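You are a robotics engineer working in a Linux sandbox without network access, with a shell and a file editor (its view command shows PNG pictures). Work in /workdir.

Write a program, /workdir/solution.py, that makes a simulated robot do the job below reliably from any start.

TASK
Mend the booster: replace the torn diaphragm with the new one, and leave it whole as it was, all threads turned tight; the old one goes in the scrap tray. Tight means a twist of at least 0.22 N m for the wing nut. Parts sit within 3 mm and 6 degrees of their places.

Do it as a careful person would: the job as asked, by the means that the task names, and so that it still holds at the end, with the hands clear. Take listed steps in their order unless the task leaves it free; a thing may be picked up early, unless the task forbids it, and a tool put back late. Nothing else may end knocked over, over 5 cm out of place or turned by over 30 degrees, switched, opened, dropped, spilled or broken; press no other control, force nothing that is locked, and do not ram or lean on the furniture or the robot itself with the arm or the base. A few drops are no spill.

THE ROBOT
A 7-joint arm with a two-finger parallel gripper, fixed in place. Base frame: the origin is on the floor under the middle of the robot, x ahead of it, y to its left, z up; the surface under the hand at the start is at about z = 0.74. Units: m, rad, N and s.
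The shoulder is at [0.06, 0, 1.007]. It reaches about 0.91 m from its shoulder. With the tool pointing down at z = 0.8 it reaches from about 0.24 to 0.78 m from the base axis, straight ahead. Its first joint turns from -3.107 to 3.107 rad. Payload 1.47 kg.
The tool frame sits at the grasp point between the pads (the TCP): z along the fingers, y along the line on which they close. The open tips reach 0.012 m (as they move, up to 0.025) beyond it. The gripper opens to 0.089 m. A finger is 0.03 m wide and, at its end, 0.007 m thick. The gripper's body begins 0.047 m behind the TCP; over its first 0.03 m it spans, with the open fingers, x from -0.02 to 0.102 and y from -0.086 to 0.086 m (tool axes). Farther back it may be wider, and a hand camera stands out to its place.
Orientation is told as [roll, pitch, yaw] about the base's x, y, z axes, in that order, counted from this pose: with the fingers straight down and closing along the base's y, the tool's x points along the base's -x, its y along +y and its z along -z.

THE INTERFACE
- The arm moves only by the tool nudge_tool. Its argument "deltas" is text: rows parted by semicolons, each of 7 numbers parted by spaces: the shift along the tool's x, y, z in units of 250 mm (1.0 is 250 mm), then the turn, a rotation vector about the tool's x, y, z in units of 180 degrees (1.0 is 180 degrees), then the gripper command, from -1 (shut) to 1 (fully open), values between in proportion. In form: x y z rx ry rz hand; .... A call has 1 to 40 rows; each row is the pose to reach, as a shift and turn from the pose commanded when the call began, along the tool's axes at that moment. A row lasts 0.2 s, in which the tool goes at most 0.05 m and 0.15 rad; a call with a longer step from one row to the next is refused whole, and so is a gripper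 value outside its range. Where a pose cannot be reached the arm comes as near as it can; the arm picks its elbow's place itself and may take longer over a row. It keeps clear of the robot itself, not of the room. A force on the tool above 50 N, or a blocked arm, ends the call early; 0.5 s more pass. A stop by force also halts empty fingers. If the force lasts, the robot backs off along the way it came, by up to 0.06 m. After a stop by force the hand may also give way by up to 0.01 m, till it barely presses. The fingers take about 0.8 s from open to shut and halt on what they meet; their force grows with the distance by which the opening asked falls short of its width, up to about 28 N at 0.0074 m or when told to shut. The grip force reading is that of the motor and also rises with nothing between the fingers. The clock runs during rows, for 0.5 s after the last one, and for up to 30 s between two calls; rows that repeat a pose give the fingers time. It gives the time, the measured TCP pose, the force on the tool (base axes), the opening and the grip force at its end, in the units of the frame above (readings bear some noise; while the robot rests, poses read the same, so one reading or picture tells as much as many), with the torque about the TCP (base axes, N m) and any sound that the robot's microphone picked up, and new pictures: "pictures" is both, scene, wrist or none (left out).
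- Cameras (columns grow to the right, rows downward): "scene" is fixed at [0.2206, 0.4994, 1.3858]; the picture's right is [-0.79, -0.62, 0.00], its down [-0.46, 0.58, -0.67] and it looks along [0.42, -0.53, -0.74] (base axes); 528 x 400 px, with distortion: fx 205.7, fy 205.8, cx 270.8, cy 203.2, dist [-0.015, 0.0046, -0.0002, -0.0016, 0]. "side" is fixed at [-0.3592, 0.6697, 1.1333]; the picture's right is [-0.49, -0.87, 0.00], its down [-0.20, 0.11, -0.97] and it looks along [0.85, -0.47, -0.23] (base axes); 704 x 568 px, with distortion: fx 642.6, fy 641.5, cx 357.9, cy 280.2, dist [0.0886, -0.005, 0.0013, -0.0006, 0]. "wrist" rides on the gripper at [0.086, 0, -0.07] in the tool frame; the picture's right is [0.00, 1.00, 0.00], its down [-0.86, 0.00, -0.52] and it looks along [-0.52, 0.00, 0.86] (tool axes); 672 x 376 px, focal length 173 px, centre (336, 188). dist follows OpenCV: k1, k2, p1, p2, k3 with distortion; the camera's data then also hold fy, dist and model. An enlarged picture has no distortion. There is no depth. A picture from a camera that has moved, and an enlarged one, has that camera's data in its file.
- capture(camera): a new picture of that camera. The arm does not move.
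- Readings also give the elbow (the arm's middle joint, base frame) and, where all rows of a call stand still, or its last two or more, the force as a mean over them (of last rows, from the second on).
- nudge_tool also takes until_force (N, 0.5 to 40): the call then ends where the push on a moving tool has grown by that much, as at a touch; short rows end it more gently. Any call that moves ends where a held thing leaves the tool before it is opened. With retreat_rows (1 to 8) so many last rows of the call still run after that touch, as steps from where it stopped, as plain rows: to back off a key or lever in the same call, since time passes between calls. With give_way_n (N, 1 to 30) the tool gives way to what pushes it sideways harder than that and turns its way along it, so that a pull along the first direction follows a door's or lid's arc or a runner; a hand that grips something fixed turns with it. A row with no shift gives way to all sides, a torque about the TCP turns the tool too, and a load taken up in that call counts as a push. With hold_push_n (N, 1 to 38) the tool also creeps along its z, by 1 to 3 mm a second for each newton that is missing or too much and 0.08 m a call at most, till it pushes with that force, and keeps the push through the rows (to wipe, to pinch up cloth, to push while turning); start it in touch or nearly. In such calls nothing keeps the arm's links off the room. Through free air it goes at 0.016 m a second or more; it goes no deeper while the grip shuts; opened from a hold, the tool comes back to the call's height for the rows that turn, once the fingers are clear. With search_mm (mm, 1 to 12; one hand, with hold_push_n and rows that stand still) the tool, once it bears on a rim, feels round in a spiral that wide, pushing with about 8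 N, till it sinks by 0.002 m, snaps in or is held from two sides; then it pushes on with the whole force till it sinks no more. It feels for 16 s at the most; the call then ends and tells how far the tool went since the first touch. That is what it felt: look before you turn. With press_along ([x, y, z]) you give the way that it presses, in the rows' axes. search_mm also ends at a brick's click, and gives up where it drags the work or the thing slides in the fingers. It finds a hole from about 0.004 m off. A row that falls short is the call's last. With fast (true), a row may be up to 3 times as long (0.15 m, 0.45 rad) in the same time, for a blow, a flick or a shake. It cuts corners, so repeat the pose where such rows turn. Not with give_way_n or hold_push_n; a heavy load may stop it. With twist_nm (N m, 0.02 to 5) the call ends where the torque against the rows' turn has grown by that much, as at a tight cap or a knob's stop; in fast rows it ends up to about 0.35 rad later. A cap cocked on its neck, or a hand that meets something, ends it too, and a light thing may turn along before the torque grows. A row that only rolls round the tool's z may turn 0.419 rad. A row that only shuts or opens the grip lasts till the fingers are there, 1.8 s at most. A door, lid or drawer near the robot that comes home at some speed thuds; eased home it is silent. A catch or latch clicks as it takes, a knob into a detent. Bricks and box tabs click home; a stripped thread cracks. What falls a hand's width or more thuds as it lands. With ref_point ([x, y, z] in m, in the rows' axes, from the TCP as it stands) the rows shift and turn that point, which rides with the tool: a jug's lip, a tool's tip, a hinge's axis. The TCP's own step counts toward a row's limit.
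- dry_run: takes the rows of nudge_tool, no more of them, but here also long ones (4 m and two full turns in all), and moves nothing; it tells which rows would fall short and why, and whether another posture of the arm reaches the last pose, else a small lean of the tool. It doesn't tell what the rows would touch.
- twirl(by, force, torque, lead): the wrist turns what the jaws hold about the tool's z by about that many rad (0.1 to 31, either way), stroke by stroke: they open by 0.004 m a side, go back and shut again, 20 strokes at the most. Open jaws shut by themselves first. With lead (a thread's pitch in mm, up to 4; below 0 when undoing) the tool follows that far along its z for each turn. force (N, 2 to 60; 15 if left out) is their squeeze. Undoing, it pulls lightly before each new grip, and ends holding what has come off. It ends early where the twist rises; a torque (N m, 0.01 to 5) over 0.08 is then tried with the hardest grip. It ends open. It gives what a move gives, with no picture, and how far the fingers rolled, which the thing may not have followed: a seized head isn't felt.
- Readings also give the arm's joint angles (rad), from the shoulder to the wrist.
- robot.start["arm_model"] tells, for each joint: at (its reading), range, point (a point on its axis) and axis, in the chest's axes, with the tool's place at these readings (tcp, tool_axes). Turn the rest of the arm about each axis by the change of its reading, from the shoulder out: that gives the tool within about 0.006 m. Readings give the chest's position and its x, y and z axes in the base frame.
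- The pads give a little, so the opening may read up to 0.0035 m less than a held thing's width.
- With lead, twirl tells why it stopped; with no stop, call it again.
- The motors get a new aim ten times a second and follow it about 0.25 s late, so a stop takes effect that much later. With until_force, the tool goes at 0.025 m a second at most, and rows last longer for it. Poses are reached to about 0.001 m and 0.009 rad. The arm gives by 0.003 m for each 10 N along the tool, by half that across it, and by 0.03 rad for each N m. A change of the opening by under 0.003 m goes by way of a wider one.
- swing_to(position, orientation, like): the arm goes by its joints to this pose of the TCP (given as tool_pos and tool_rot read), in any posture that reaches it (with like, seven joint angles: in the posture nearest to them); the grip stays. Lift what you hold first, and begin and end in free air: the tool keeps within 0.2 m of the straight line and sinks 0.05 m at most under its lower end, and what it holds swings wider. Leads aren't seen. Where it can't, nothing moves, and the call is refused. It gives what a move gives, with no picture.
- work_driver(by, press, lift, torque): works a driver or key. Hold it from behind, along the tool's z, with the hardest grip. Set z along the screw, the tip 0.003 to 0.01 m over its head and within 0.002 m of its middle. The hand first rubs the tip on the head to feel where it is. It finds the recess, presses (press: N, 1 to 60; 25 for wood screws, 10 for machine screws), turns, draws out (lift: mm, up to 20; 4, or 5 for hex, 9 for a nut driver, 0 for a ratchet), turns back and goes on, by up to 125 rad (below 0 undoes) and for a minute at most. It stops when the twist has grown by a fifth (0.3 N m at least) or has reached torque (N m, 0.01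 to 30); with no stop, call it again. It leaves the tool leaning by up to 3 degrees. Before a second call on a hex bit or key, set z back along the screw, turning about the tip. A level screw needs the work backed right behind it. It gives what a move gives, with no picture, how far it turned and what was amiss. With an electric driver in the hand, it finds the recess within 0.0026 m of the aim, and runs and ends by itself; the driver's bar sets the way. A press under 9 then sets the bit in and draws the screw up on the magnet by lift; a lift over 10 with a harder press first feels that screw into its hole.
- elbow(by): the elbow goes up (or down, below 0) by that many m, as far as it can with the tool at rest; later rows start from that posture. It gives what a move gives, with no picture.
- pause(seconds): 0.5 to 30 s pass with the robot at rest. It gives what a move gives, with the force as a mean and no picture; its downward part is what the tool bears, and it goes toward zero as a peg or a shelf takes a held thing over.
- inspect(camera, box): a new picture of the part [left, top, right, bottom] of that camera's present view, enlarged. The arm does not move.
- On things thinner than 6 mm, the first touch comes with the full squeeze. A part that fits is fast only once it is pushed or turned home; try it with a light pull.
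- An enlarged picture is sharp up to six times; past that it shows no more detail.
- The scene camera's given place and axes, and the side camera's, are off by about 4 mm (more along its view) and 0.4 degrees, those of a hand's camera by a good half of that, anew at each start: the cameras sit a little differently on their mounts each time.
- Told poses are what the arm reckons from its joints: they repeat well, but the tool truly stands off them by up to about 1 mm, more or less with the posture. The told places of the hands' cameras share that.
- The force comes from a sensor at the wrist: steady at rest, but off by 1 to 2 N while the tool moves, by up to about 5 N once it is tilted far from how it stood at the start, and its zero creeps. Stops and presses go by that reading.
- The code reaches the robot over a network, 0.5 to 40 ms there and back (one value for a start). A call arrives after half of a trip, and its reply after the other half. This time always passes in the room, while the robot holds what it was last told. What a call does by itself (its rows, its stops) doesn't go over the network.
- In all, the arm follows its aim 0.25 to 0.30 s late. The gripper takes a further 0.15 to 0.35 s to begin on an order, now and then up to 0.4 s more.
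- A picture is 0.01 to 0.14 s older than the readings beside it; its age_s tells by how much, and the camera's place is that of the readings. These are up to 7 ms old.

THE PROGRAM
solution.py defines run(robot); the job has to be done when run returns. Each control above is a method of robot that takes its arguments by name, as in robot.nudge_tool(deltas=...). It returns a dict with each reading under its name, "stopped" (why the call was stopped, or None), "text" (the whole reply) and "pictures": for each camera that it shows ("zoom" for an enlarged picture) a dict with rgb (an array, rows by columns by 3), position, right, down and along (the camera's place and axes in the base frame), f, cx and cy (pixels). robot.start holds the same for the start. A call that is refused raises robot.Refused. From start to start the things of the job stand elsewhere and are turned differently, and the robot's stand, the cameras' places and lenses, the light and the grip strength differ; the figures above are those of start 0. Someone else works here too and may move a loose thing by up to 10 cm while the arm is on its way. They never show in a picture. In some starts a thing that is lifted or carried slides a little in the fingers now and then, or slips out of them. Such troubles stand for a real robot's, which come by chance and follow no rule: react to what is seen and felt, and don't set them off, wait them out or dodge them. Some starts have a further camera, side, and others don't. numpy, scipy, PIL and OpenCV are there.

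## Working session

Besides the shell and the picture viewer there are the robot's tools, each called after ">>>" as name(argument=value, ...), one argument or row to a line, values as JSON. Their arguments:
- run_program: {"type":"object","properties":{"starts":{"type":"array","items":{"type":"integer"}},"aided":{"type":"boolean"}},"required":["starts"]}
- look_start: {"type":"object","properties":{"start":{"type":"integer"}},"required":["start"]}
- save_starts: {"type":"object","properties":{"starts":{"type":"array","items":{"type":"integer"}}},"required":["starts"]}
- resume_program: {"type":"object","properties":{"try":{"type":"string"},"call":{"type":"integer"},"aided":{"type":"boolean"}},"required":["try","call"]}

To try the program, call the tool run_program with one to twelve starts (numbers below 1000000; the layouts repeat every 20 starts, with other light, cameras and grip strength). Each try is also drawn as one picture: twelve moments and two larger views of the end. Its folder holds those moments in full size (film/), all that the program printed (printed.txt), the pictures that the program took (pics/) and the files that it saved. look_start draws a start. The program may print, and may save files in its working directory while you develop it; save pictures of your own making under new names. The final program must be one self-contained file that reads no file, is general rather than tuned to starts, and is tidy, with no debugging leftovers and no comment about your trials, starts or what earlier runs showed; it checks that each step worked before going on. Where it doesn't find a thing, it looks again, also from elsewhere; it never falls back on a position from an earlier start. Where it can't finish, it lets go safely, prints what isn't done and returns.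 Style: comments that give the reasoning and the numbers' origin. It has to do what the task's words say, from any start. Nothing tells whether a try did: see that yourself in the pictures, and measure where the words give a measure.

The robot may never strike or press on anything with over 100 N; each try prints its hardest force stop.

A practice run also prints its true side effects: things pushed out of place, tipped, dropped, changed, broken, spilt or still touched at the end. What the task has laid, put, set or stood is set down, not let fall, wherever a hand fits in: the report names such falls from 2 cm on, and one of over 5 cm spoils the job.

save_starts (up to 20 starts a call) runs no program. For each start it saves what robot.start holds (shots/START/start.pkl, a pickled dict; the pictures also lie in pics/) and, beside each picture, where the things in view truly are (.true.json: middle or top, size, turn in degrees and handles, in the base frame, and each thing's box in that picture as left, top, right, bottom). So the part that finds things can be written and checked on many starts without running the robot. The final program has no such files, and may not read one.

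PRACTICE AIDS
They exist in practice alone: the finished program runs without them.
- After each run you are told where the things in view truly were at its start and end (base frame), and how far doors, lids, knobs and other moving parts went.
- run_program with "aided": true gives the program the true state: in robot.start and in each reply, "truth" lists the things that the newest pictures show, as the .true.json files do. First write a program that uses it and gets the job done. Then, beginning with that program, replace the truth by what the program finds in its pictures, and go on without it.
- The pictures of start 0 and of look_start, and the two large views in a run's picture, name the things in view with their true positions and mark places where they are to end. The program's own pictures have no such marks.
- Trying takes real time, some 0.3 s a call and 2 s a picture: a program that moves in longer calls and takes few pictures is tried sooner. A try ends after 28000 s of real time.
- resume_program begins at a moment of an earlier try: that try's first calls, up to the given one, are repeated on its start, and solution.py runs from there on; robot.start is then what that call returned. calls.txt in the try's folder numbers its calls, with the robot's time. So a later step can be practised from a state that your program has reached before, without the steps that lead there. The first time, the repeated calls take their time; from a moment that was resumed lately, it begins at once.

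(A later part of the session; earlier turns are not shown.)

```bash
cd /workdir; cat src/a_geometry.py src/b_models.py
```

```text
import contextlib
import copy
import functools
import itertools

import cv2
import numpy as np
from scipy.spatial import ConvexHull
from scipy.spatial.transform import Rotation

MM = 0.001
DEG = np.pi / 180


# --------------------------------------------------------------------------------------
# Poses are 4 x 4 matrices.
# --------------------------------------------------------------------------------------

def pose(x=0.0, y=0.0, z=0.0, yaw=0.0):
    c, s = np.cos(yaw), np.sin(yaw)
    return np.array([[c, -s, 0, x], [s, c, 0, y], [0, 0, 1, z], [0, 0, 0, 1.0]])


def step(six):
    """The pose of a shift and a rotation vector; many of them give many poses."""
    six = np.asarray(six, float)
    out = np.zeros(six.shape[:-1] + (4, 4))
    out[..., :3, :3] = Rotation.from_rotvec(six[..., 3:]).as_matrix()
    out[..., :3, 3] = six[..., :3]
    out[..., 3, 3] = 1
    return out


def unstep(T):
    return np.r_[T[:3, 3], Rotation.from_matrix(T[:3, :3]).as_rotvec()]


def inv(T):
    return np.linalg.inv(T)


def apply(T, points):
    return np.asarray(points) @ T[:3, :3].T + T[:3, 3]


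def raised(T, by):
    return pose(z=by) @ T


def at_height(T, z):
    return raised(T, z - T[2, 3])


def yaw_of(T):
    return np.arctan2(T[1, 0], T[0, 0])


def tilt_of(T):
    return np.arccos(np.clip(T[2, 2], -1, 1))


def level(T):
    """The upright pose nearest to T."""
    return pose(*T[:3, 3], np.arctan2(T[1, 0] - T[0, 1], T[0, 0] + T[1, 1]))


def gap(A, B):
    """How far apart two poses are, seen from above."""
    return float(np.hypot(*(A[:2, 3] - B[:2, 3])))


def wrap(angle, period=2 * np.pi):
    return (angle + period / 2) % period - period / 2


def grid(*axes):
    return np.stack(np.meshgrid(*axes, indexing="ij"), -1).reshape(-1, len(axes))


def span(half, pitch):
    n = int(round(half / pitch))
    return np.arange(-n, n + 1) * pitch


# --------------------------------------------------------------------------------------
# Shapes serve both to fit outlines to pictures and to keep the hand clear of things.
# --------------------------------------------------------------------------------------

def ring(r, z, x=0.0, y=0.0):
    n = 4 * int(np.clip(r, 4, 12))
    a = np.arange(n) * 2 * np.pi / n
    return np.c_[x + r * np.cos(a), y + r * np.sin(a), np.full(n, float(z))]


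def lathe(*profile, x=0.0, y=0.0):
    """A round solid from its (radius, height) pairs."""
    return np.vstack([ring(r, z, x, y) for r, z in profile])


def block(xs, ys, zs):
    return grid(xs, ys, zs).astype(float)


def rounded(half_x, half_y, r, z):
    """The outline of a rectangle with round corners."""
    a = np.radians([q + k for q in (0, 90, 180, 270) for k in (1, 22, 45, 68, 89)])
    x, y = np.cos(a), np.sin(a)
    return np.c_[np.sign(x) * (half_x - r) + r * x, np.sign(y) * (half_y - r) + r * y, np.full(len(a), float(z))]


def both(*clouds):
    """Each cloud of points, and the same half a turn round."""
    return [c * s for c in clouds for s in ([1, 1, 1], [-1, -1, 1])]


class Shape:
    """Convex solids (point clouds) with closed lines and coloured spots on them, all given in mm."""

    def __init__(self, solids, lines=(), tints=None, contrast=1.0, pitch=1.5):
        self.solids, self.lines, self.contrast = list(solids), list(lines), contrast
        self.tints = {name: np.asarray(spots, float) for name, spots in (tints or {}).items()}
        self.corners = np.vstack(self.solids) * MM
        self.radius = np.hypot(*self.corners[:, :2].T).max()
        self.planes, edges = [], []
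        for cloud in self.solids:
            hull = ConvexHull(cloud)
            normals = hull.equations[:, :3]
            self.planes.append(np.unique(np.round(hull.equations * [1, 1, 1, MM], 7), axis=0))
            for i, k in itertools.product(range(len(normals)), range(3)):
                j = hull.neighbors[i, k]
                if j > i and normals[i] @ normals[j] < 0.9999:
                    edges.append((*cloud[np.delete(hull.simplices[i], k)], normals[i], normals[j]))
        for line in self.lines:
            edges += [(a, b, np.zeros(3), np.zeros(3)) for a, b in zip(line, np.roll(line, 1, 0))]
        rows = []
        for a, b, left, right in edges:
            length = np.linalg.norm(b - a)
            n = max(1, int(round(length / pitch)))
            rows += [np.r_[(a + (b - a) * (k + 0.5) / n) * MM, (b - a) / n * MM, left, right] for k in range(n)]
        rows = np.array(rows)
        # An edge shows only where no other solid lies against it or covers it.
        at, out = rows[:, :3], 0.3 * MM
        beside = [at + out * (a - 0.3 * b) for a, b in ((rows[:, 6:9], rows[:, 9:]), (rows[:, 9:], rows[:, 6:9]))]
        covered = np.minimum(*map(self.distance, beside)) < -0.01 * MM
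        rows = rows[~covered & (self.distance(at) > -0.2 * MM)]
        self.points, self.runs, self.left, self.right = np.split(rows, 4, axis=1)

    def seen_from(self, T):
        """The same shape in other axes, in which its pose is T."""
        moved, turn = copy.copy(self), T[:3, :3].T
        moved.corners, moved.points = apply(T, self.corners), apply(T, self.points)
        moved.runs, moved.left, moved.right = self.runs @ turn, self.left @ turn, self.right @ turn
        moved.planes = [p @ inv(T) for p in self.planes]
        moved.tints = {name: apply(T, spots * MM) / MM for name, spots in self.tints.items()}
        return moved

    def distance(self, points):
        """A lower bound of the distance from each point to the shape; below 0 inside."""
        return np.min([(points @ p[:, :3].T + p[:, 3]).max(1) for p in self.planes], axis=0)

    def hides(self, points, eye, skin=0.15 * MM):
        """Which points the shape, less a thin skin, hides from the eye."""
        hidden = np.zeros(len(points), bool)
        for p in self.planes:
            start = points @ p[:, :3].T + p[:, 3] + skin
            rate = (eye - points) @ p[:, :3].T + 1e-12
            cross = -start / rate
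            enter = np.where(rate < 0, cross, 0).max(1).clip(0, None)
            leave = np.where(rate > 0, cross, 1).min(1).clip(None, 1)
            hidden |= enter < leave
        return hidden

    def outline(self, eye):
        """Which edge points show from the eye: silhouettes, folds of over 35 degrees, and lines."""
        ray = eye - self.points
        left, right = (ray * self.left).sum(1), (ray * self.right).sum(1)
        fold = (self.left * self.right).sum(1) < np.cos(35 * DEG)
        shown = np.flatnonzero((left * right < 0) | (fold & (left >= 0) & (right >= 0)))
        return shown[~self.hides(self.points[shown], eye)]
# --------------------------------------------------------------------------------------
# The things and the hand. Sizes (mm) were measured by fitting outlines to close pictures
# taken from several sides. Each thing's origin is the middle of its underside, and its
# x runs along the line of the studs.
# --------------------------------------------------------------------------------------

STUD = 36          # the studs stand this far to either side of the pump's axis
STUD_TOP = 158.8
PISTONS = np.array([(13 * np.cos(a), 13 * np.sin(a)) for a in np.radians([90, 210, 330])])


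def lugs(low, high):
    return both(lathe((8.5, low), (8.5, high), x=STUD), block((22, STUD), (-7, 7), (low, high)))


def barb(*profile):
    return lathe(*profile)[:, [0, 2, 1]] + [0, 0, 9.7]


def diaphragm(**looks):
    return Shape([lathe((26, 6.4), (26, 16.6), (25, 17.5), (23, 18)), lathe((16, 0), (16, 6.4))],
                 [ring(6.55, 18, x, y) for x, y in PISTONS], **looks)


def joined(*placed, **looks):
    """One shape from (shape, x, z) triples."""
    return Shape([solid + [x, 0, z] for shape, x, z in placed for solid in shape.solids],
                 [line + [x, 0, z] for shape, x, z in placed for line in shape.lines], **looks)


BODY = Shape([block((-69.8, 69.8), (-54.8, 54.8), (0, 5.7)), lathe((28.5, 5.7), (28.5, 78.5))]
             + both(*(lathe((7.2, 5.7), (7.2, 7.7), x=57, y=y) for y in (-42, 42)),
                    block((26, 44.7), (-9, 9), (62.8, 75)),
                    lathe((3, 75), (3, STUD_TOP - 1.3), (2, STUD_TOP), x=STUD)),
             [ring(17.1, 78.5)], pitch=2.5)

PISTON_SPOTS = {"light": np.c_[PISTONS, [18] * 3], "dark": np.c_[-1.3 * PISTONS, [18] * 3]}
NEW_DIAPHRAGM = diaphragm(tints=PISTON_SPOTS, contrast=1.0)     # white pistons on black
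OLD_DIAPHRAGM = diaphragm(tints=PISTON_SPOTS, contrast=0.15)    # ochre pistons on brown

VALVES = [(x, y, 14) for x in (-13, 13) for y in (-9, 9)]
PLATE = Shape([lathe((26, 0), (26, 14))] + lugs(3, 11),
              both(ring(3.65, 11, STUD)) + [ring(r, 14) for r in (5.55, 22.1, 23.6)]
              + [ring(5.55, z, x, y) for x, y, z in VALVES], tints={"red": VALVES})

HEAD = Shape([lathe((26, 0), (26, 15.7), (23.5, 18.2), (19, 20.9), (14, 22)), lathe((14, 16), (14, 31.8))]
             + lugs(0.6, 8.6) + both(barb((7.6, 22), (7.6, 33.5)), barb((5.7, 33.5), (5.7, 39), (4.3, 46))),
             both(ring(3.65, 8.6, STUD)),
             tints={"red": [(0, y, 12) for y in (31, 36, 41)], "blue": [(0, -y, 12) for y in (31, 36, 41)]})

BAR = Shape([block((-46.9, 46.9), (-9.9, 9.9), (0, 10))], both(ring(3.85, 10, STUD)))

WING = np.array([(x, y, z) for y in (-1.8, 1.8)
                 for x, z in ((6, 2), (11, 3), (18, 12), (17.4, 20.3), (13.4, 21.3), (6.8, 11.4))])
NUT = Shape([lathe((7.55, 0), (7.55, 10.3), (6.95, 11.4))] + both(WING), [ring(3.4, 11.4)], pitch=1.0)

# Of the smooth tray only the silhouette shows; its walls matter to the fingers alone.
TRAY = Shape(both(block((-64, 64), (47.5, 50.5), (0, 24)), block((62.5, 66), (-49, 49), (0, 24)))
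             + [block((-63, 63), (-48, 48), (0, 4))], pitch=3)
TRAY_OUTLINE = Shape([np.vstack([rounded(66.5 - inset, 51 - inset, 12.5 - inset, z)
                                 for inset, z in ((2, 0), (0, 21), (0.6, 22.5), (1.8, 23.3), (3, 23.5))])],
                     pitch=3, tints={"red": np.c_[grid((-48, 0, 48), (-34, 34)), [12] * 6]})
TRAY_FLOOR = 4 * MM

# Heights of the parts' undersides over the bench when the pump is whole.
SEATS = {"diaphragm": 72, "plate": 90, "head": 104, "bar": 136, "nut": 146}
WHOLE_PUMP = joined((BODY, 0, 0), (OLD_DIAPHRAGM, 0, SEATS["diaphragm"]), (PLATE, 0, SEATS["plate"]),
                    (HEAD, 0, SEATS["head"]), (BAR, 0, SEATS["bar"]), pitch=2.5,
                    tints={"blue": [(x, y, 6) for x in (-62, -40, 40, 62) for y in (-28, 28)]
                           + [(x, y, 6) for x in (-30, 0, 30) for y in (-47, 47)]})

# The hand's frame is the tool's, turned upright: z points up, the jaws close along y, and
# the camera stands out on the -x side.
FLIP = np.diag([-1.0, 1, -1, 1])
OPEN = 0.0888


def tip_reach(opening):
    """How far the fingertips reach beyond the TCP; the fingers swing on links of 55 mm."""
    def swing(width):
        return np.sqrt(0.055 ** 2 - (width / 2 - 0.0089) ** 2)
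    return 0.012 + swing(opening) - swing(OPEN)


@functools.lru_cache(None)
def hand_shape(opening_mm, whole):
    """The fingers and the palm, which hide things from the camera; if whole, also the rest of the hand."""
    y, tip, share = opening_mm / 2, -tip_reach(opening_mm * MM) / MM, opening_mm * MM / OPEN
    link = np.vstack([block((-14, 14), (y + 3, y + 19), (tip + 38, tip + 52)),
                      block((-14, 14), (52 + 34 * share,), (37 + 28 * share,)), block((-14, 14), (12, 50), (70,))])
    solids = both(block((-15.5, 15.5), (y, y + 6.5), (tip, tip + 40)),
                  block((-10, 10), (y + 6, y + 14), (tip + 9, tip + 45)), link)
    solids.append(np.vstack([block((-22, 22), (-51, 51), (45,)), block((-37, 37), (-51, 51), (150,))]))
    if whole:
        solids += [block((33, 56), (-25, 25), (80, 116)), block((-110, -75), (-13, 13), (63, 96)),
                   block((-85, -37), (-13, 13), (88, 125)), lathe((45, 150), (45, 260))]
    return Shape(solids, pitch=6)
```

```bash
cd /workdir; cat src/c_vision.py src/d_arm.py
```

```text
# --------------------------------------------------------------------------------------
# Vision: outlines of the shapes, fitted to the edges in the hand camera's pictures.
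# --------------------------------------------------------------------------------------

DARK = 20.0        # grey levels added before taking ratios, so that grain in the dark counts little
FAINT = 0.03       # a change of brightness per pixel that is as likely wood grain as an edge
GRAIN = 0.05       # the same for the coarse search, per width of its blur
FINE = 0.6 * MM    # how closely the shapes match the things
# From logarithms of red, green and blue to 0 (not that colour) .. 1. The bench has r - g up to 0.2.
TINTS = {"red": lambda r, g, b: (r - g - 0.3) / 0.2, "blue": lambda r, g, b: (b - r - 0.05) / 0.2}


def sample(image, pixels):
    """The image at rows of pixel places; nought outside it."""
    pixels = np.ascontiguousarray(pixels, np.float32)
    parts = np.array_split(pixels, len(pixels) // 30000 + 1)
    return np.concatenate([cv2.remap(image, part, None, cv2.INTER_LINEAR) for part in parts])


class View:
    """One picture of the hand camera, white-balanced, with the hand's pose at the time."""

    def __init__(self, picture, hand, opening, mount, white):
        self.smooth = cv2.GaussianBlur((picture["rgb"] / white).astype(np.float32), (0, 0), 0.9)
        self.f, self.centre = picture["f"], np.array([picture["cx"], picture["cy"]])
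        self.hand, self.camera = hand, hand @ mount
        self.fingers = (hand_shape(round(opening / MM), False), hand)

    def pixels(self, points):
        """Where points, given in the camera's axes, lie in the picture."""
        return self.centre + self.f * points[..., :2] / np.maximum(points[..., 2:], 1e-3)

    def project(self, points):
        return self.pixels(apply(inv(self.camera), points))

    def inside(self, pixels, margin=2):
        return ((pixels >= margin) & (pixels < np.array(self.smooth.shape[1::-1]) - 1 - margin)).all(-1)

    def free_sight(self, points, blockers=()):
        """Which points of the room lie in the picture with neither the hand nor a blocker before them."""
        seen = self.inside(self.project(points))
        for shape, T in (self.fingers, *blockers):
            back = inv(T)
            seen[seen] = ~shape.hides(apply(back, points[seen]), apply(back, self.camera[:3, 3]), skin=-0.3 * MM)
        return seen

    def outline(self, shape, T, blockers=()):
        shown = shape.outline(apply(inv(T), self.camera[:3, 3]))
        return shown[self.free_sight(apply(T, shape.points[shown]), blockers)]

    def edges_near(self, shape, shown, to_camera, reach):
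        """Look across each outline point for the likeliest edge within reach (m).

        Gives the normals, the places found, each point's share of the outline's length,
        how clear its edge is (0 to 1), and the size of a pixel (m)."""
        points = apply(to_camera, shape.points[shown])
        at = self.pixels(points)
        run = self.pixels(apply(to_camera, shape.points[shown] + shape.runs[shown])) - at
        length = np.linalg.norm(run, axis=1) + 1e-9
        along = run / length[:, None]
        normal = along[:, ::-1] * [1, -1]
        pixel = np.median(points[:, 2]) / self.f
        wide = max(reach / pixel, 1.5)
        offsets = span(wide + 1.5, 0.5)
        line = at[:, None] + offsets[:, None] * normal[:, None]
        profile = np.mean([sample(self.smooth, line + k * along[:, None]) for k in (-1.5, 0, 1.5)], axis=0)
        slope = np.linalg.norm(profile[:, 2:] - profile[:, :-2], axis=2)
        contrast = slope / (profile[:, 1:-1].mean(2) + DARK)
        before, here, after = slope[:, :-2], slope[:, 1:-1], slope[:, 2:]
        clear = contrast[:, 1:-1] ** 2 / (contrast[:, 1:-1] ** 2 + FAINT ** 2) * ((here >= before) & (here > after))
        best = (clear * np.exp(-0.5 * (offsets[2:-2] / (0.7 * wide)) ** 2)).argmax(1)
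        a, b, c, clear = (v[np.arange(len(best)), best] for v in (before, here, after, clear))
        offset = offsets[2:-2][best] + np.clip(0.25 * (a - c) / np.minimum(a - 2 * b + c, -1e-6), -0.25, 0.25)
        return normal, at + offset[:, None] * normal, length / length.sum(), clear, pixel

    def directions(self, blur):
        """Each pixel's edge direction as a doubled-angle vector: long at a clear edge, short in clutter."""
        light = np.log(cv2.GaussianBlur(self.smooth, (0, 0), 0.4 * blur) + DARK)
        gx, gy = (cv2.Sobel(light, cv2.CV_32F, *order) * blur / 8 for order in ((1, 0), (0, 1)))
        xx, yy, xy = (cv2.GaussianBlur(v.sum(2), (0, 0), 0.7 * blur) for v in (gx * gx, gy * gy, gx * gy))
        return np.dstack([yy - xx, -2 * xy]) / (xx + yy + GRAIN ** 2)[..., None]

    def tint_match(self, shape, poses):
        """How well (0 to 1) the picture has the shape's colours where each pose puts them."""
        to_camera = (inv(self.camera) @ poses).astype(np.float32)
        match, light = np.ones(len(poses)), {}
        for name, spots in shape.tints.items():
            at = self.pixels(spots * MM @ to_camera[:, :3, :3].transpose(0, 2, 1) + to_camera[:, None, :3, 3])
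            r, g, b = np.log(sample(self.smooth, at) + 5).transpose(2, 0, 1)
            if name in TINTS:
                match = np.minimum(match, np.clip(TINTS[name](r, g, b), 0, 1).mean(1))
            else:
                light[name] = np.median(g, axis=1)
                match *= self.inside(at).all(1)
        if light:
            match = np.minimum(match, np.clip((light["light"] - light["dark"]) / shape.contrast, 0, 1))
        return match

    def scan(self, shape, poses, pitch, blockers=None):
        """Score (-1 to 1) poses that lie about pitch (m) apart by how well the outline runs along edges.

        With blockers, even an empty list, what they and the fingers hide is left out."""
        to_camera = (inv(self.camera) @ poses).astype(np.float32)
        field = self.directions(max(0.6 * pitch * self.f / np.median(to_camera[:, 2, 3]), 1.0))
        # Poses that are seen from about the same side share one outline.
        eyes = -np.einsum("nji,nj->ni", to_camera[:, :3, :3], to_camera[:, :3, 3])
        sides = np.round(4 * eyes / np.linalg.norm(eyes, axis=1, keepdims=True)) @ [1, 9, 81]
        scores = np.full(len(poses), -1.0)
        for side in np.unique(sides):
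            group = np.flatnonzero(sides == side)
            typical = group[np.linalg.norm(eyes[group] - eyes[group].mean(0), axis=1).argmin()]
            shown = shape.outline(eyes[typical]) if blockers is None else self.outline(shape, poses[typical], blockers)
            if len(shown) < 12:
                continue
            length = np.cumsum(np.linalg.norm(shape.runs[shown], axis=1))
            shown = shown[np.searchsorted(length, np.linspace(0, length[-1], 122)[1:-1])]
            points, runs = shape.points[shown].astype(np.float32), shape.runs[shown].astype(np.float32)
            for chunk in np.array_split(group, len(group) // 2000 + 1):
                turn = to_camera[chunk, :3, :3].transpose(0, 2, 1)
                p, t = points @ turn + to_camera[chunk, None, :3, 3], runs @ turn
                dx, dy = (t[..., k] * p[..., 2] - p[..., k] * t[..., 2] for k in (0, 1))
                found = sample(field, self.pixels(p))
                scores[chunk] = ((found[..., 0] * (dx * dx - dy * dy) + found[..., 1] * 2 * dx * dy)
                                 / (dx * dx + dy * dy + 1e-20)).mean(1)
        return scores

    def candidates(self, shape, poses, pitch, count):
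        """The likeliest few of many poses, each at a place of its own."""
        poses = poses[self.inside(self.project(poses[:, :3, 3]))]
        match = self.tint_match(shape, poses) if len(poses) else np.zeros(0)
        poses, match = poses[match > 0.3], match[match > 0.3]
        if not len(poses):
            return []
        return peaks(poses, self.scan(shape, poses, pitch) + 0.3 * match, count, 4 * pitch)

    def locate(self, shape, T, slack, blockers=(), tries=4):
        """The shape's pose within slack of T (along and about its own axes), and how well (0 to 1) it fits."""
        slack = np.array(slack, float)
        lever = np.r_[1, 1, 1, [0.6 * shape.radius] * 3]
        left, guesses = slack * lever, [T]
        for pitch in np.array([3.2, 1.6, 0.8]) * MM:
            if left.max() > 2.5 * pitch or pitch < MM:
                steps = step(grid(*(span(half, pitch) for half in left)) / lever)
                poses = np.concatenate([guess @ steps for guess in guesses])
                scores = self.scan(shape, poses, pitch, blockers) + 0.2 * self.tint_match(shape, poses)
                guesses = peaks(poses, scores + 1, tries, 2.5 * pitch, lever[3])
                left = np.minimum(left, 1.5 * pitch)

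        def refined(guess):
            U, support, _ = fit(shape, [self], guess, np.minimum(slack, 2 * MM / lever), 1.2 * MM, blockers)
            return U, support * min(1.0, 0.3 + 2 * self.tint_match(shape, U[None])[0])

        # The coarse score is blunt along the line of sight, so the fine fit has the last word.
        expected, found = refined(T), max(map(refined, guesses), key=lambda result: result[1], default=(T, 0))
        return found if found[1] > expected[1] + 0.02 else expected


def peaks(poses, scores, count, apart, lever=0.0):
    """The best-scoring few poses that lie well apart; a turn counts as its arc at the lever's end."""
    best, scores = [], scores.copy()
    while len(best) < count and scores.max() > 0:
        best.append(poses[scores.argmax()])
        change = (poses - best[-1])[:, :3] * [0.7 * lever, 0.7 * lever, 0.7 * lever, 1]
        scores[np.linalg.norm(change, axis=(1, 2)) < apart] = 0
    return best


def fit(shape, views, T, slack, reach, blockers=(), mount_slack=(0,) * 6):
    """Move T till the shape's outline lies on the edges of all views.

    slack says how far T may be off along and about its own axes (0: not at all), reach
    how far off an edge may lie at first. With mount_slack the camera's mount is fitted too.
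    Gives the pose, the share of the outline that has an edge, and the mount's correction."""
    slack = np.r_[slack, mount_slack]
    free = np.flatnonzero(slack)
    x = np.zeros(12)

    def to_camera(view, x):
        return inv(view.camera @ step(x[6:])) @ T @ step(x[:6])

    support = 0.0
    for radius in np.r_[np.geomspace(reach, FINE, 4), FINE]:
        found = []
        for view in views:
            shown = view.outline(shape, view.camera @ to_camera(view, x), blockers)
            if len(shown) >= 12:
                found.append((view, shape.points[shown], *view.edges_near(shape, shown, to_camera(view, x), radius)))
        if not found:
            return T, 0.0, np.eye(4)

        def misses(x):
            return np.concatenate([((view.pixels(apply(to_camera(view, x), points)) - edge) * normal).sum(1) * pixel
                                   for view, points, normal, edge, _, _, pixel in found])

        share = np.concatenate([f[4] * f[5] for f in found])
        pixel = np.concatenate([np.full(len(f[1]), f[6]) for f in found])
        scatter = np.maximum(0.3 * radius, 0.5 * pixel)
        for _ in range(3):
            miss = misses(x)
            slopes = np.stack([(misses(x + 1e-5 * np.eye(12)[k]) - miss) / 1e-5 for k in free], 1)
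            # Neighbouring points err alike, so an outline counts as some 40 measures.
            weight = 40 * share / scatter ** 2 / (1 + (miss / scatter) ** 2) ** 2
            prior = slack[free] ** -2.0
            x[free] -= np.linalg.solve(slopes.T @ (slopes * weight[:, None]) + np.diag(prior),
                                       slopes.T @ (weight * miss) + prior * x[free])
        support = float(share @ np.exp(-0.5 * (misses(x) / (1.5 * scatter)) ** 2)) / len(found)
    return T @ step(x[:6]), support, step(x[6:])
# --------------------------------------------------------------------------------------
# The arm.
# --------------------------------------------------------------------------------------

class Trouble(Exception):
    """A step did not work."""


class Arm:
    """Moves the hand. Rows count from the pose last commanded, so that pose is kept, as aim."""

    SHIFT, TURN, ROLL = 0.04, 0.14, 0.40    # per row, a little under the interface's limits
    TOUCH = 6.0                             # N; the reading is off by up to 2 N in motion
    WRIST_ROOM = 2.6                        # of the last joint's 3.05 rad; wrist_at errs by up to 0.4

    def __init__(self, robot):
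        self.robot = robot
        self.note(robot.start)
        self.aim, self.grip = self.pose, OPEN
        self.load = None    # the opening at which a part is being held
        model = robot.start["arm_model"]
        _, shoulder, _, elbow, _, wrist, last = np.array(model["point"])
        self.shoulder = shoulder @ np.array(robot.start["chest axes"]) + robot.start["chest position"]
        self.length = np.linalg.norm(elbow - shoulder) + np.linalg.norm(wrist - elbow)
        flange = -np.array(model["axis"][6])
        self.wrist_up = abs((wrist - model["tcp"]) @ flange)
        self.wrist_back = np.linalg.norm(np.cross(wrist - last, flange))

    def note(self, reply):
        self.pose = pose(*reply["tool_pos"])
        self.pose[:3, :3] = Rotation.from_euler("xyz", reply["tool_rot"]).as_matrix()
        self.force = np.array(reply.get("mean force") or reply["force"])
        self.twist, self.opening = reply["wrist_torque"][2], reply["opening"]
        self.wrist = reply["joint angles"][6]

    def bearing(self, T):
        return np.arctan2(*(T[:2, 3] - self.shoulder[:2])[::-1])

    def wrist_at(self, T):
        """About where the last joint stands at this pose: at 0 the camera points away from the shoulder."""
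        return wrap(self.bearing(T) - yaw_of(level(T)) - np.pi)

    def reaches(self, T):
        flange = apply(T, [0, 0, self.wrist_up]) - self.shoulder
        out = np.hypot(*flange[:2])
        return (out > 0.22 and np.hypot(out - self.wrist_back, flange[2]) < self.length - 2 * MM
                and abs(self.wrist_at(T)) < self.WRIST_ROOM)

    def send(self, rows, **options):
        """Run rows of (pose, opening) in one call; True if nothing stopped it."""
        start, lines, before = self.aim, [], np.zeros(3)
        for T, opening in rows:
            six = unstep(inv(start @ FLIP) @ T @ FLIP)
            angle = np.linalg.norm(six[3:])
            if angle > 2 and six[3:] @ before < 0:    # at half a turn, keep to the way round taken so far
                six[3:] *= 1 - 2 * np.pi / angle
            before = six[3:]
            lines.append(" ".join("%.6f" % v for v in (*six[:3] / 0.25, *six[3:] / np.pi, 2 * opening / OPEN - 1)))
        reply = self.robot.nudge_tool(deltas=";".join(lines), **options)
        self.note(reply)
        self.aim, self.grip = rows[-1]
        if reply["stopped"]:
            # A guarded move is straight up or down, and its aim stays on that line.
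            self.aim = at_height(start, self.pose[2, 3]) if "row's line" in reply["stopped"] else self.pose
        if self.load and self.opening < self.load - 4 * MM:
            self.load = None
            raise Trouble("the part slipped out of the fingers")
        return not reply["stopped"]

    def follow(self, poses, pace=SHIFT, rest=0, **options):
        """Go through the poses in rows of at most pace (m); True if nothing stopped the hand."""
        rows, last = [], self.aim
        for T, longest in zip(poses, np.broadcast_to(pace, len(poses))):
            six = unstep(inv(last) @ T)
            n = int(max(np.linalg.norm(six[:3]) / longest, np.linalg.norm(six[3:]) / self.TURN) + 0.999) or 1
            rows += [(last @ step(six * k / n), self.grip) for k in range(1, n + 1)]
            last = T
        # 21 rows turn by less than half a turn, which a row's rotation vector still tells apart.
        calls = [rows[k:k + 21] for k in range(0, len(rows), 21)] if "until_force" not in options else \
            [rows[k:k + 38] for k in range(0, len(rows), 38)]
        calls[-1] = calls[-1] + rows[-1:] * rest
        return all(self.send(call, **options) for call in calls)

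    def move(self, *poses):
        """Go through the poses in free air."""
        if not self.follow(poses, rest=1):
            raise Trouble("the hand met something on its way")
        # In free air the hand comes within 1.5 mm of its aim; a larger miss means that the aim was misjudged.
        miss = unstep(inv(self.aim) @ self.pose)
        if np.linalg.norm(miss[:3]) > 2.2 * MM or np.linalg.norm(miss[3:]) > 0.015:
            self.aim = self.pose

    def settle(self, target):
        """Reach a pose as well as the joints allow: they stick, and then move by about 1 mm."""
        self.move(target)
        for _ in range(2):
            miss = unstep(inv(self.pose) @ target)
            if np.linalg.norm(miss[:2]) < 0.7 * MM and np.linalg.norm(miss[3:]) < 0.008:
                break
            self.move(self.aim @ step(0.7 * miss))

    def line(self, target, count=12):
        """Even steps from the aim to the target, turning the way for which the wrist has room."""
        here = self.wrist + wrap(self.wrist_at(self.aim) - self.wrist)
        turn = wrap(self.bearing(target) - self.bearing(self.aim)) - (self.wrist_at(target) - here)
        lean = unstep(pose(yaw=-turn) @ target @ inv(self.aim)) * [0, 0, 0, 1, 1, 1]
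        poses = []
        for share in np.arange(1, count + 1) / count:
            poses.append(pose(yaw=share * turn) @ step(share * lean) @ self.aim)
            poses[-1][:3, 3] = (1 - share) * self.aim[:3, 3] + share * target[:3, 3]
        return poses

    def glide(self, z, force=TOUCH):
        """Go straight up or down to a height, on guard; True if the way was free."""
        return self.follow([at_height(self.aim, z)], pace=5 * MM, until_force=force)

    def touch_down(self, z, beyond=9 * MM):
        """Go down to where a touch is due at height z, the last of it slowly; True if something was touched."""
        near = min(z + 3 * MM, self.aim[2, 3])
        return not self.follow([at_height(self.aim, near), at_height(self.aim, z - beyond)],
                               pace=[4 * MM, 1 * MM], until_force=self.TOUCH)

    def feel_in(self):
        """Have the robot feel for the hole that the held part has just missed; True if the part sank in."""
        down = (self.aim @ FLIP)[:3, :3].T @ [0, 0, -1]
        if not self.send([(self.aim, self.grip)] * 30, hold_push_n=8, search_mm=3.5, press_along=down.tolist()):
            return True
        self.aim = self.pose
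        self.move(raised(self.aim, 8 * MM))
        return False

        """Open or shut the fingers; such a row lasts till they are there."""
        if opening > 0:
            self.load = None
        if abs(opening - self.grip) > 0.5 * MM:
            self.send([(self.aim, min(opening, OPEN))] * 3)

    def rolls(self, start, angle, rise, opening):
        """Rows that turn the hand about its own axis (above 0: anticlockwise from above) as it rises."""
        n = int(abs(angle) / self.ROLL) + 1
        return [(raised(start @ pose(yaw=angle * k / n), rise * k / n), opening) for k in range(1, n + 1)]
```

```bash
cd /workdir; cat src/e_bench.py
```

```text
# --------------------------------------------------------------------------------------
# What stands where.
# --------------------------------------------------------------------------------------

SURE = 0.4     # in a close picture, more of a thing's outline than this lies on edges


class Thing:
    """period: the turn after which it looks the same. width, tips: how wide it is where it is
    gripped, across its y, and how high over its underside the fingertips then end (mm)."""

    def __init__(self, name, shape, period, width=0, tips=0, look=None):
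        self.name, self.shape, self.look, self.period = name, shape, look or shape, period
        self.width, self.tips = width * MM, tips * MM
        self.pose = None
        self.seat = None    # its place on the pump

    def grasp(self, turn=0.0):
        """The hand's pose in the thing's axes."""
        return pose(z=self.tips + tip_reach(self.width), yaw=turn)

    def seated(self):
        """Whether it sits in its place, well within the task's 3 mm and 6 degrees."""
        miss = unstep(inv(self.seat) @ self.pose)
        return np.linalg.norm(miss[:3]) < 2.5 * MM and np.hypot(*miss[3:5]) < 3 * DEG


class Bench:
    """A map of the bench round the pump: where bare wood was seen, and where something else."""

    CELL, COLUMNS, ROWS = 6 * MM, 151, 111

    def __init__(self, pump):
        self.origin = pump @ pose(-self.CELL * (self.COLUMNS // 2), -self.CELL * (self.ROWS // 2))
        self.cells = apply(self.origin, grid(range(self.ROWS), range(self.COLUMNS), [0])[:, [1, 0, 2]] * self.CELL)
        self.near = np.linalg.norm(self.cells - pump[:3, 3], axis=1) < 0.2
        self.bare, self.taken = np.zeros((2, len(self.cells)), bool)

    def note(self, view, blockers):
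        seen = np.linalg.norm((self.cells - view.camera[:3, 3])[:, :2], axis=1) < 0.45
        seen[seen] = view.free_sight(self.cells[seen], blockers)
        if (seen & self.near).sum() < 300:
            return
        # Most of what lies near the pump is bench. Its hue, unlike its brightness, outlasts shadows.
        hue = np.diff(np.log(sample(view.smooth, view.project(self.cells)[None])[0] + 5), axis=1)
        other = (np.abs(hue / np.median(hue[seen & self.near], axis=0) - 1) > 0.5).any(1) & seen
        other = cv2.morphologyEx(self.as_image(other), cv2.MORPH_OPEN, np.ones((2, 2))).ravel() > 0
        self.bare[seen], self.taken[seen] = ~other[seen], other[seen]

    def as_image(self, mask):
        return mask.reshape(self.ROWS, self.COLUMNS).astype(np.uint8)

    def depth_in(self, mask, points):
        """How far inside the marked cells each point lies, seen from above."""
        depth = cv2.distanceTransform(self.as_image(mask), cv2.DIST_L2, 3) * self.CELL
        return sample(depth, apply(inv(self.origin), points)[None, :, :2] / self.CELL)[0]

    def headroom(self, points, things):
        """How far the points stay from unknown things, taken to rise as steeply as the leaflet (1.4 in 1)."""
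        unknown = self.taken.copy()
        for thing in things:
            unknown &= np.hypot(*(self.cells - thing.pose[:3, 3])[:, :2].T) > thing.shape.radius + 15 * MM
        depth = self.depth_in(unknown, points) - self.depth_in(~unknown, points)
        return np.maximum((points[:, 2] - self.origin[2, 3]) / 1.4 - depth, -depth).min()


def distance(shape, T, other, U):
    """About how far apart two shapes are; below 0 where they overlap."""
    apart = gap(T, U) - shape.radius - other.radius - 0.3 * np.ptp(shape.corners[:, 2]) * (tilt_of(T) > 0.05)
    if apart > 0.03:
        return apart
    return min(other.distance(apply(inv(U) @ T, shape.points)).min(),
               shape.distance(apply(inv(T) @ U, other.points)).min())


class Scene:
    """Finds things with the hand camera, and takes the hand among them."""

    def __init__(self, robot):
        self.robot, self.arm = robot, Arm(robot)
        self.picture = robot.start["pictures"]["wrist"]
        camera = pose(*self.picture["position"])
        camera[:3, :3] = Rotation.from_matrix(np.array([self.picture[k] for k in ("right", "down", "along")]).T).as_matrix()
        self.mount = inv(self.arm.pose) @ camera
        # The gripper's grey body fills the bottom of every picture and tells the colour cast.
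        grey = np.median(self.picture["rgb"][335:370, 230:440], axis=(0, 1))
        self.white = grey / grey.mean()

        # The fingertips end about 2 mm over whatever the part rests on, or over the head's dome.
        self.body = Thing("pump", BODY, np.pi)
        self.tray = Thing("scrap tray", TRAY, np.pi, look=TRAY_OUTLINE)
        self.old = Thing("torn diaphragm", OLD_DIAPHRAGM, 120 * DEG, 52, 9)
        self.new = Thing("new diaphragm", NEW_DIAPHRAGM, 120 * DEG, 52, 9)
        self.plate = Thing("valve plate", PLATE, np.pi, 52, 2)
        self.head = Thing("pump head", HEAD, 2 * np.pi, 28, 24)
        self.bar = Thing("clamp bar", BAR, np.pi, 20, 2)
        self.nuts = [Thing(name + " wing nut", NUT, np.pi, 14.4, 2.5) for name in ("first", "second")]
        self.things = [self.body, self.tray, self.old, self.new, self.plate, self.head, self.bar, *self.nuts]
        self.held = None       # the thing in the hand
        self.in_hand = None    # its pose in the hand's axes
        self.bench = None

    # ---- moving ----

    def standing(self, *but):
        return [t for t in self.things if t.pose is not None and t is not self.held and t not in but]

    def level_of(self, height_mm=0):
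        return self.body.pose[2, 3] + height_mm * MM

    def clearance(self, hand, opening, *but):
        """How far the hand, coming straight down to this pose, stays from everything but those things."""
        shape, others = hand_shape(round(opening / MM), True), self.standing(*but)
        return min(self.bench.headroom(apply(hand, shape.points), self.standing()),
                   *(distance(shape, raised(hand, up), t.shape, t.pose) for t in others for up in (0, 0.03, 0.06)))

    def hang(self, hand):
        """How far the fingertips or the held part reach below the TCP."""
        points = hand_shape(0, False).corners
        if self.held:
            points = np.vstack([points, apply(self.in_hand, self.held.shape.corners)])
        return -(points @ hand[2, :3]).min()

    def aloft(self, hand):
        """The pose, raised if need be to where the hand is free to move about.

        That is 15 mm over the nuts near the pump, and lower where knuckles and camera clear it."""
        free = np.interp(gap(hand, self.body.pose), [0.125, 0.21], [183, 60])
        return at_height(hand, max(hand[2, 3], self.level_of(free) + self.hang(hand)))

    def travel(self, target, opening=None):
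        """Go up, across and down, each in a call of its own lest the lagging arm cut the corners."""
        arm = self.arm
        if gap(arm.aim, target) > 12 * MM or np.linalg.norm(unstep(inv(arm.aim) @ target)[3:]) > 0.2:
            if self.aloft(arm.aim)[2, 3] > arm.aim[2, 3] + MM:
                arm.move(self.aloft(arm.aim))
            if opening is not None:
                arm.grip = opening
            arm.move(*map(self.aloft, arm.line(self.aloft(target))))
        if opening is not None:
            arm.set_grip(opening)
        if np.abs(arm.aim - target).max() > 0.2 * MM:
            arm.move(target)

    def handy_yaws(self, place):
        """The two yaws at which the jaws close across the line of the studs, the easier for the wrist first."""
        yaws = yaw_of(self.body.pose) + np.array([0, np.pi])
        return sorted(yaws, key=lambda yaw: abs(self.arm.wrist_at(pose(*place[:3], yaw))))

    # ---- seeing ----

    def view(self, picture):
        return View(picture, self.arm.pose, self.arm.opening, self.mount, self.white)

    def wide_view(self):
        return self.view(self.robot.capture(camera="wrist")["pictures"]["wrist"])

    def close_view(self, shape, T, margin):
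        """An enlarged picture of a shape and what lies within margin of it."""
        points = apply(T, shape.corners[:, None] + margin * np.vstack([np.eye(3), -np.eye(3)])).reshape(-1, 3)
        points = apply(inv(self.arm.pose @ self.mount), points)
        at = self.picture["f"] * points[:, :2] / np.maximum(points[:, 2:], 0.01) + [self.picture["cx"], self.picture["cy"]]
        size = np.array(self.picture["rgb"].shape[1::-1])
        low, high = np.clip([at.min(0), at.max(0)], 0, size)
        half = size * np.clip(((high - low) / size).max(), 0.2, 1) / 2    # enlarged five times at most
        middle = np.clip((low + high) / 2, half, size - half)
        box = [int(v) for v in np.r_[middle - half, middle + half]]
        return self.view(self.robot.inspect(camera="wrist", box=box)["pictures"]["zoom"])

    def blockers(self, *but):
        placed = [(t.shape, t.pose) for t in self.standing(*but)]
        if self.held and self.held not in but:
            placed.append((self.held.shape, self.arm.pose @ self.in_hand))
        return placed

    def measure(self, thing, T, slack):
        """Look from here for the thing within slack of T; if it is there, note its pose."""
        view = self.close_view(thing.shape, T, max(slack[:2]) + 3 * MM)
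        near = [(shape, U) for shape, U in self.blockers(thing) if gap(T, U) < 0.16]
        T, support = view.locate(thing.look, T, slack, near)
        if support > SURE:
            thing.pose = T
        return support > SURE

    def go_over(self, thing, T):
        """Take the hand to where its camera has a good view of the thing."""
        top = apply(T, thing.shape.corners)[:, 2].max()
        place = np.r_[T[:2, 3], top + 0.04 + self.hang(np.eye(4))]
        hand = self.aloft(pose(*place, self.handy_yaws(place)[0]))
        # What lies at the end of the arm's reach is looked at from a little nearer.
        inward = np.r_[self.arm.shoulder[:2] - place[:2], 0]
        for share in np.arange(0, 0.2, 0.02):
            if self.arm.reaches(pose(*share * inward) @ hand):
                self.travel(pose(*share * inward) @ hand, None if self.held else OPEN)
                return True
        return False

    def vantages(self):
        """Wide pictures: from here, then from above the pump, before it and to either side."""
        yield self.wide_view()
        ahead = np.sign(apply(inv(self.body.pose), self.arm.shoulder)[1])
        for x, y in ((0, 0.04), (0.17, 0.1), (-0.17, 0.1)):
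            place = apply(self.body.pose, [x, ahead * y, 0.23])
            for yaw in self.handy_yaws(place):
                if self.arm.reaches(pose(*place, yaw)):
                    self.travel(pose(*place, yaw), None if self.held else OPEN)
                    yield self.wide_view()

    def on_bench(self, thing, pitch):
        """Poses at which the thing might lie anywhere about the pump."""
        turns = np.arange(0, thing.period - 0.01, 15 * DEG)
        return self.body.pose @ step(grid(span(0.42, pitch), span(0.28, pitch), [0], [0], [0], turns))

    def sightings(self, thing, view):
        """Where the thing seems to lie in a wide picture, the likeliest place first."""
        pitch = min(0.15 * thing.shape.radius, 8 * MM)
        found = [view.locate(thing.look, T, [pitch, pitch, 0, 0, 0, 10 * DEG], tries=2)
                 for T in view.candidates(thing.look, self.on_bench(thing, pitch), pitch, 5)]
        return [(T, support) for T, support in sorted(found, key=lambda f: -f[1]) if support > SURE
                and all(distance(thing.shape, T, t.shape, t.pose) > -5 * MM for t in self.standing(thing))]

    def find(self, thing):
        """Measure where the thing is now: where it was last seen, or else anywhere on the bench."""
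        slack = [8 * MM, 8 * MM, 0, 0, 0, 15 * DEG]
        if thing.pose is not None and self.go_over(thing, thing.pose) and self.measure(thing, thing.pose, slack):
            return
        thing.pose = None
        for view in self.vantages():
            for T, _ in self.sightings(thing, view)[:2]:
                if self.go_over(thing, T) and self.measure(thing, T, slack):
                    return
        raise Trouble("the %s is nowhere to be seen" % thing.name)

    # ---- the first look round ----

    def spot_pump(self):
        """Find the pump roughly: in the first picture, or else from places along an arc before the robot."""
        arm, surface = self.arm, 0.74    # the task gives the bench's height roughly
        anywhere = step(grid(np.arange(0, 0.85, 0.008), span(0.8, 0.008), [surface], [0], [0], span(82.5, 15)[1:] * DEG))
        view = self.view(self.picture)
        for bearing in (0.0, 0.8, -0.8, None):
            found = [view.locate(WHOLE_PUMP, T, [12 * MM, 12 * MM, 0, 0, 0, 15 * DEG])
                     for T in view.candidates(WHOLE_PUMP, anywhere, 0.008, 4)]
            yield from (T for T, support in sorted(found, key=lambda f: -f[1])[:2] if support > SURE)
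            if bearing is not None:
                place = arm.shoulder[:2] + 0.38 * np.array([np.cos(bearing), np.sin(bearing)])
                arm.move(at_height(arm.aim, surface + 0.38))
                arm.move(*arm.line(pose(*place, surface + 0.38, bearing - 2.0)))
                view = self.wide_view()

    def calibrate(self, rough):
        """Measure the pump and the camera's mount, which is some mm off; gives wide pictures on the way.

        An error of the mount turns with the hand and the pump does not, so opposite views part the two."""
        arm, close, wide, found = self.arm, [], [], []
        self.body.pose = rough
        easy, other = self.handy_yaws(rough[:3, 3])
        across = arm.bearing(rough) - np.pi
        for yaw, ahead in ((other, 0), (across, 0), (easy, 0.07), (easy, 0)):
            hand = pose(*rough[:2, 3], self.level_of(225), yaw) @ pose(ahead)
            if not arm.reaches(hand):
                continue
            self.travel(hand, OPEN)
            view = self.close_view(WHOLE_PUMP, rough, 8 * MM)
            T, support = view.locate(WHOLE_PUMP, rough, [12 * MM, 12 * MM, 8 * MM, 0, 0, 4 * DEG])
            if support > SURE:
                close.append(view)
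                found.append(T)
            elif not close:
                return None
            if not ahead:
                wide.append(self.wide_view())
        if len(close) < 3:
            return None
        # The pump as seen = the pump, less the mount's error; heights stay mixed up till the touch below.
        equations = np.vstack([np.c_[np.eye(3), -view.hand[:3, :2]] for view in close])
        answer = np.linalg.lstsq(equations, np.concatenate([T[:3, 3] for T in found]), rcond=None)[0]
        pump, self.mount = pose(*answer[:3], yaw_of(found[-1])), pose(*answer[3:]) @ self.mount

        # The shut fingers, turned to pass between the nuts, feel the bar's height.
        self.body.pose = pump
        bar_top = self.level_of(SEATS["nut"]) + tip_reach(0)
        yaw = min(yaw_of(pump) + np.array([-0.5, 0.5]) * np.pi, key=lambda y: abs(arm.wrist_at(pose(*pump[:3, 3], y))))
        self.travel(pose(*pump[:2, 3], bar_top + 0.04, yaw), 0.0)
        if not arm.touch_down(bar_top + 6 * MM, beyond=16 * MM):
            return None
        lift = arm.pose[2, 3] - bar_top
        pump, self.mount = raised(pump, lift), raised(self.mount, lift)
        arm.move(raised(arm.aim, 0.05))

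        for view in close + wide:
            view.camera = view.hand @ self.mount
        self.body.pose, support, correction = fit(WHOLE_PUMP, close, pump, [2 * MM, 2 * MM, 0, 0, 0, DEG], 1.5 * MM,
                                                  mount_slack=[2 * MM] * 3 + [0.3 * DEG] * 3)
        self.mount = self.mount @ correction
        for view in close + wide:
            view.camera = view.hand @ self.mount
        # The pump's y is to point along the head's red barb.
        heads = np.array([self.body.pose @ pose(z=SEATS["head"] * MM, yaw=yaw) for yaw in (0, np.pi)])
        self.body.pose = self.body.pose @ pose(yaw=np.pi * sum(v.tint_match(HEAD, heads) for v in close).argmax())
        return wide if support > SURE else None

    def survey(self):
        """Find the pump, the tray and the new diaphragm, and map the bench."""
        told_mount = self.mount
        for rough in self.spot_pump():
            self.mount = told_mount
            views = self.calibrate(rough)
            if views:
                break
        else:
            self.body.pose = None
            raise Trouble("the pump is nowhere to be seen")
        for thing, seat in ((self.old, "diaphragm"), (self.plate, "plate"), (self.head, "head"), (self.bar, "bar")):
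            thing.pose = thing.seat = self.body.pose @ pose(z=SEATS[seat] * MM)
        for nut, side in zip(self.nuts, (-1, 1)):
            nut.pose = nut.seat = self.body.pose @ pose(side * STUD * MM, 0, SEATS["nut"] * MM)
        self.new.seat = self.old.seat
        self.bench = Bench(self.body.pose)
        for thing in (self.tray, self.new):
            found = [f for view in views for f in self.sightings(thing, view)]
            if found:
                thing.pose = max(found, key=lambda f: f[1])[0]
            else:
                self.find(thing)
        for view in views:
            self.bench.note(view, self.blockers())
```

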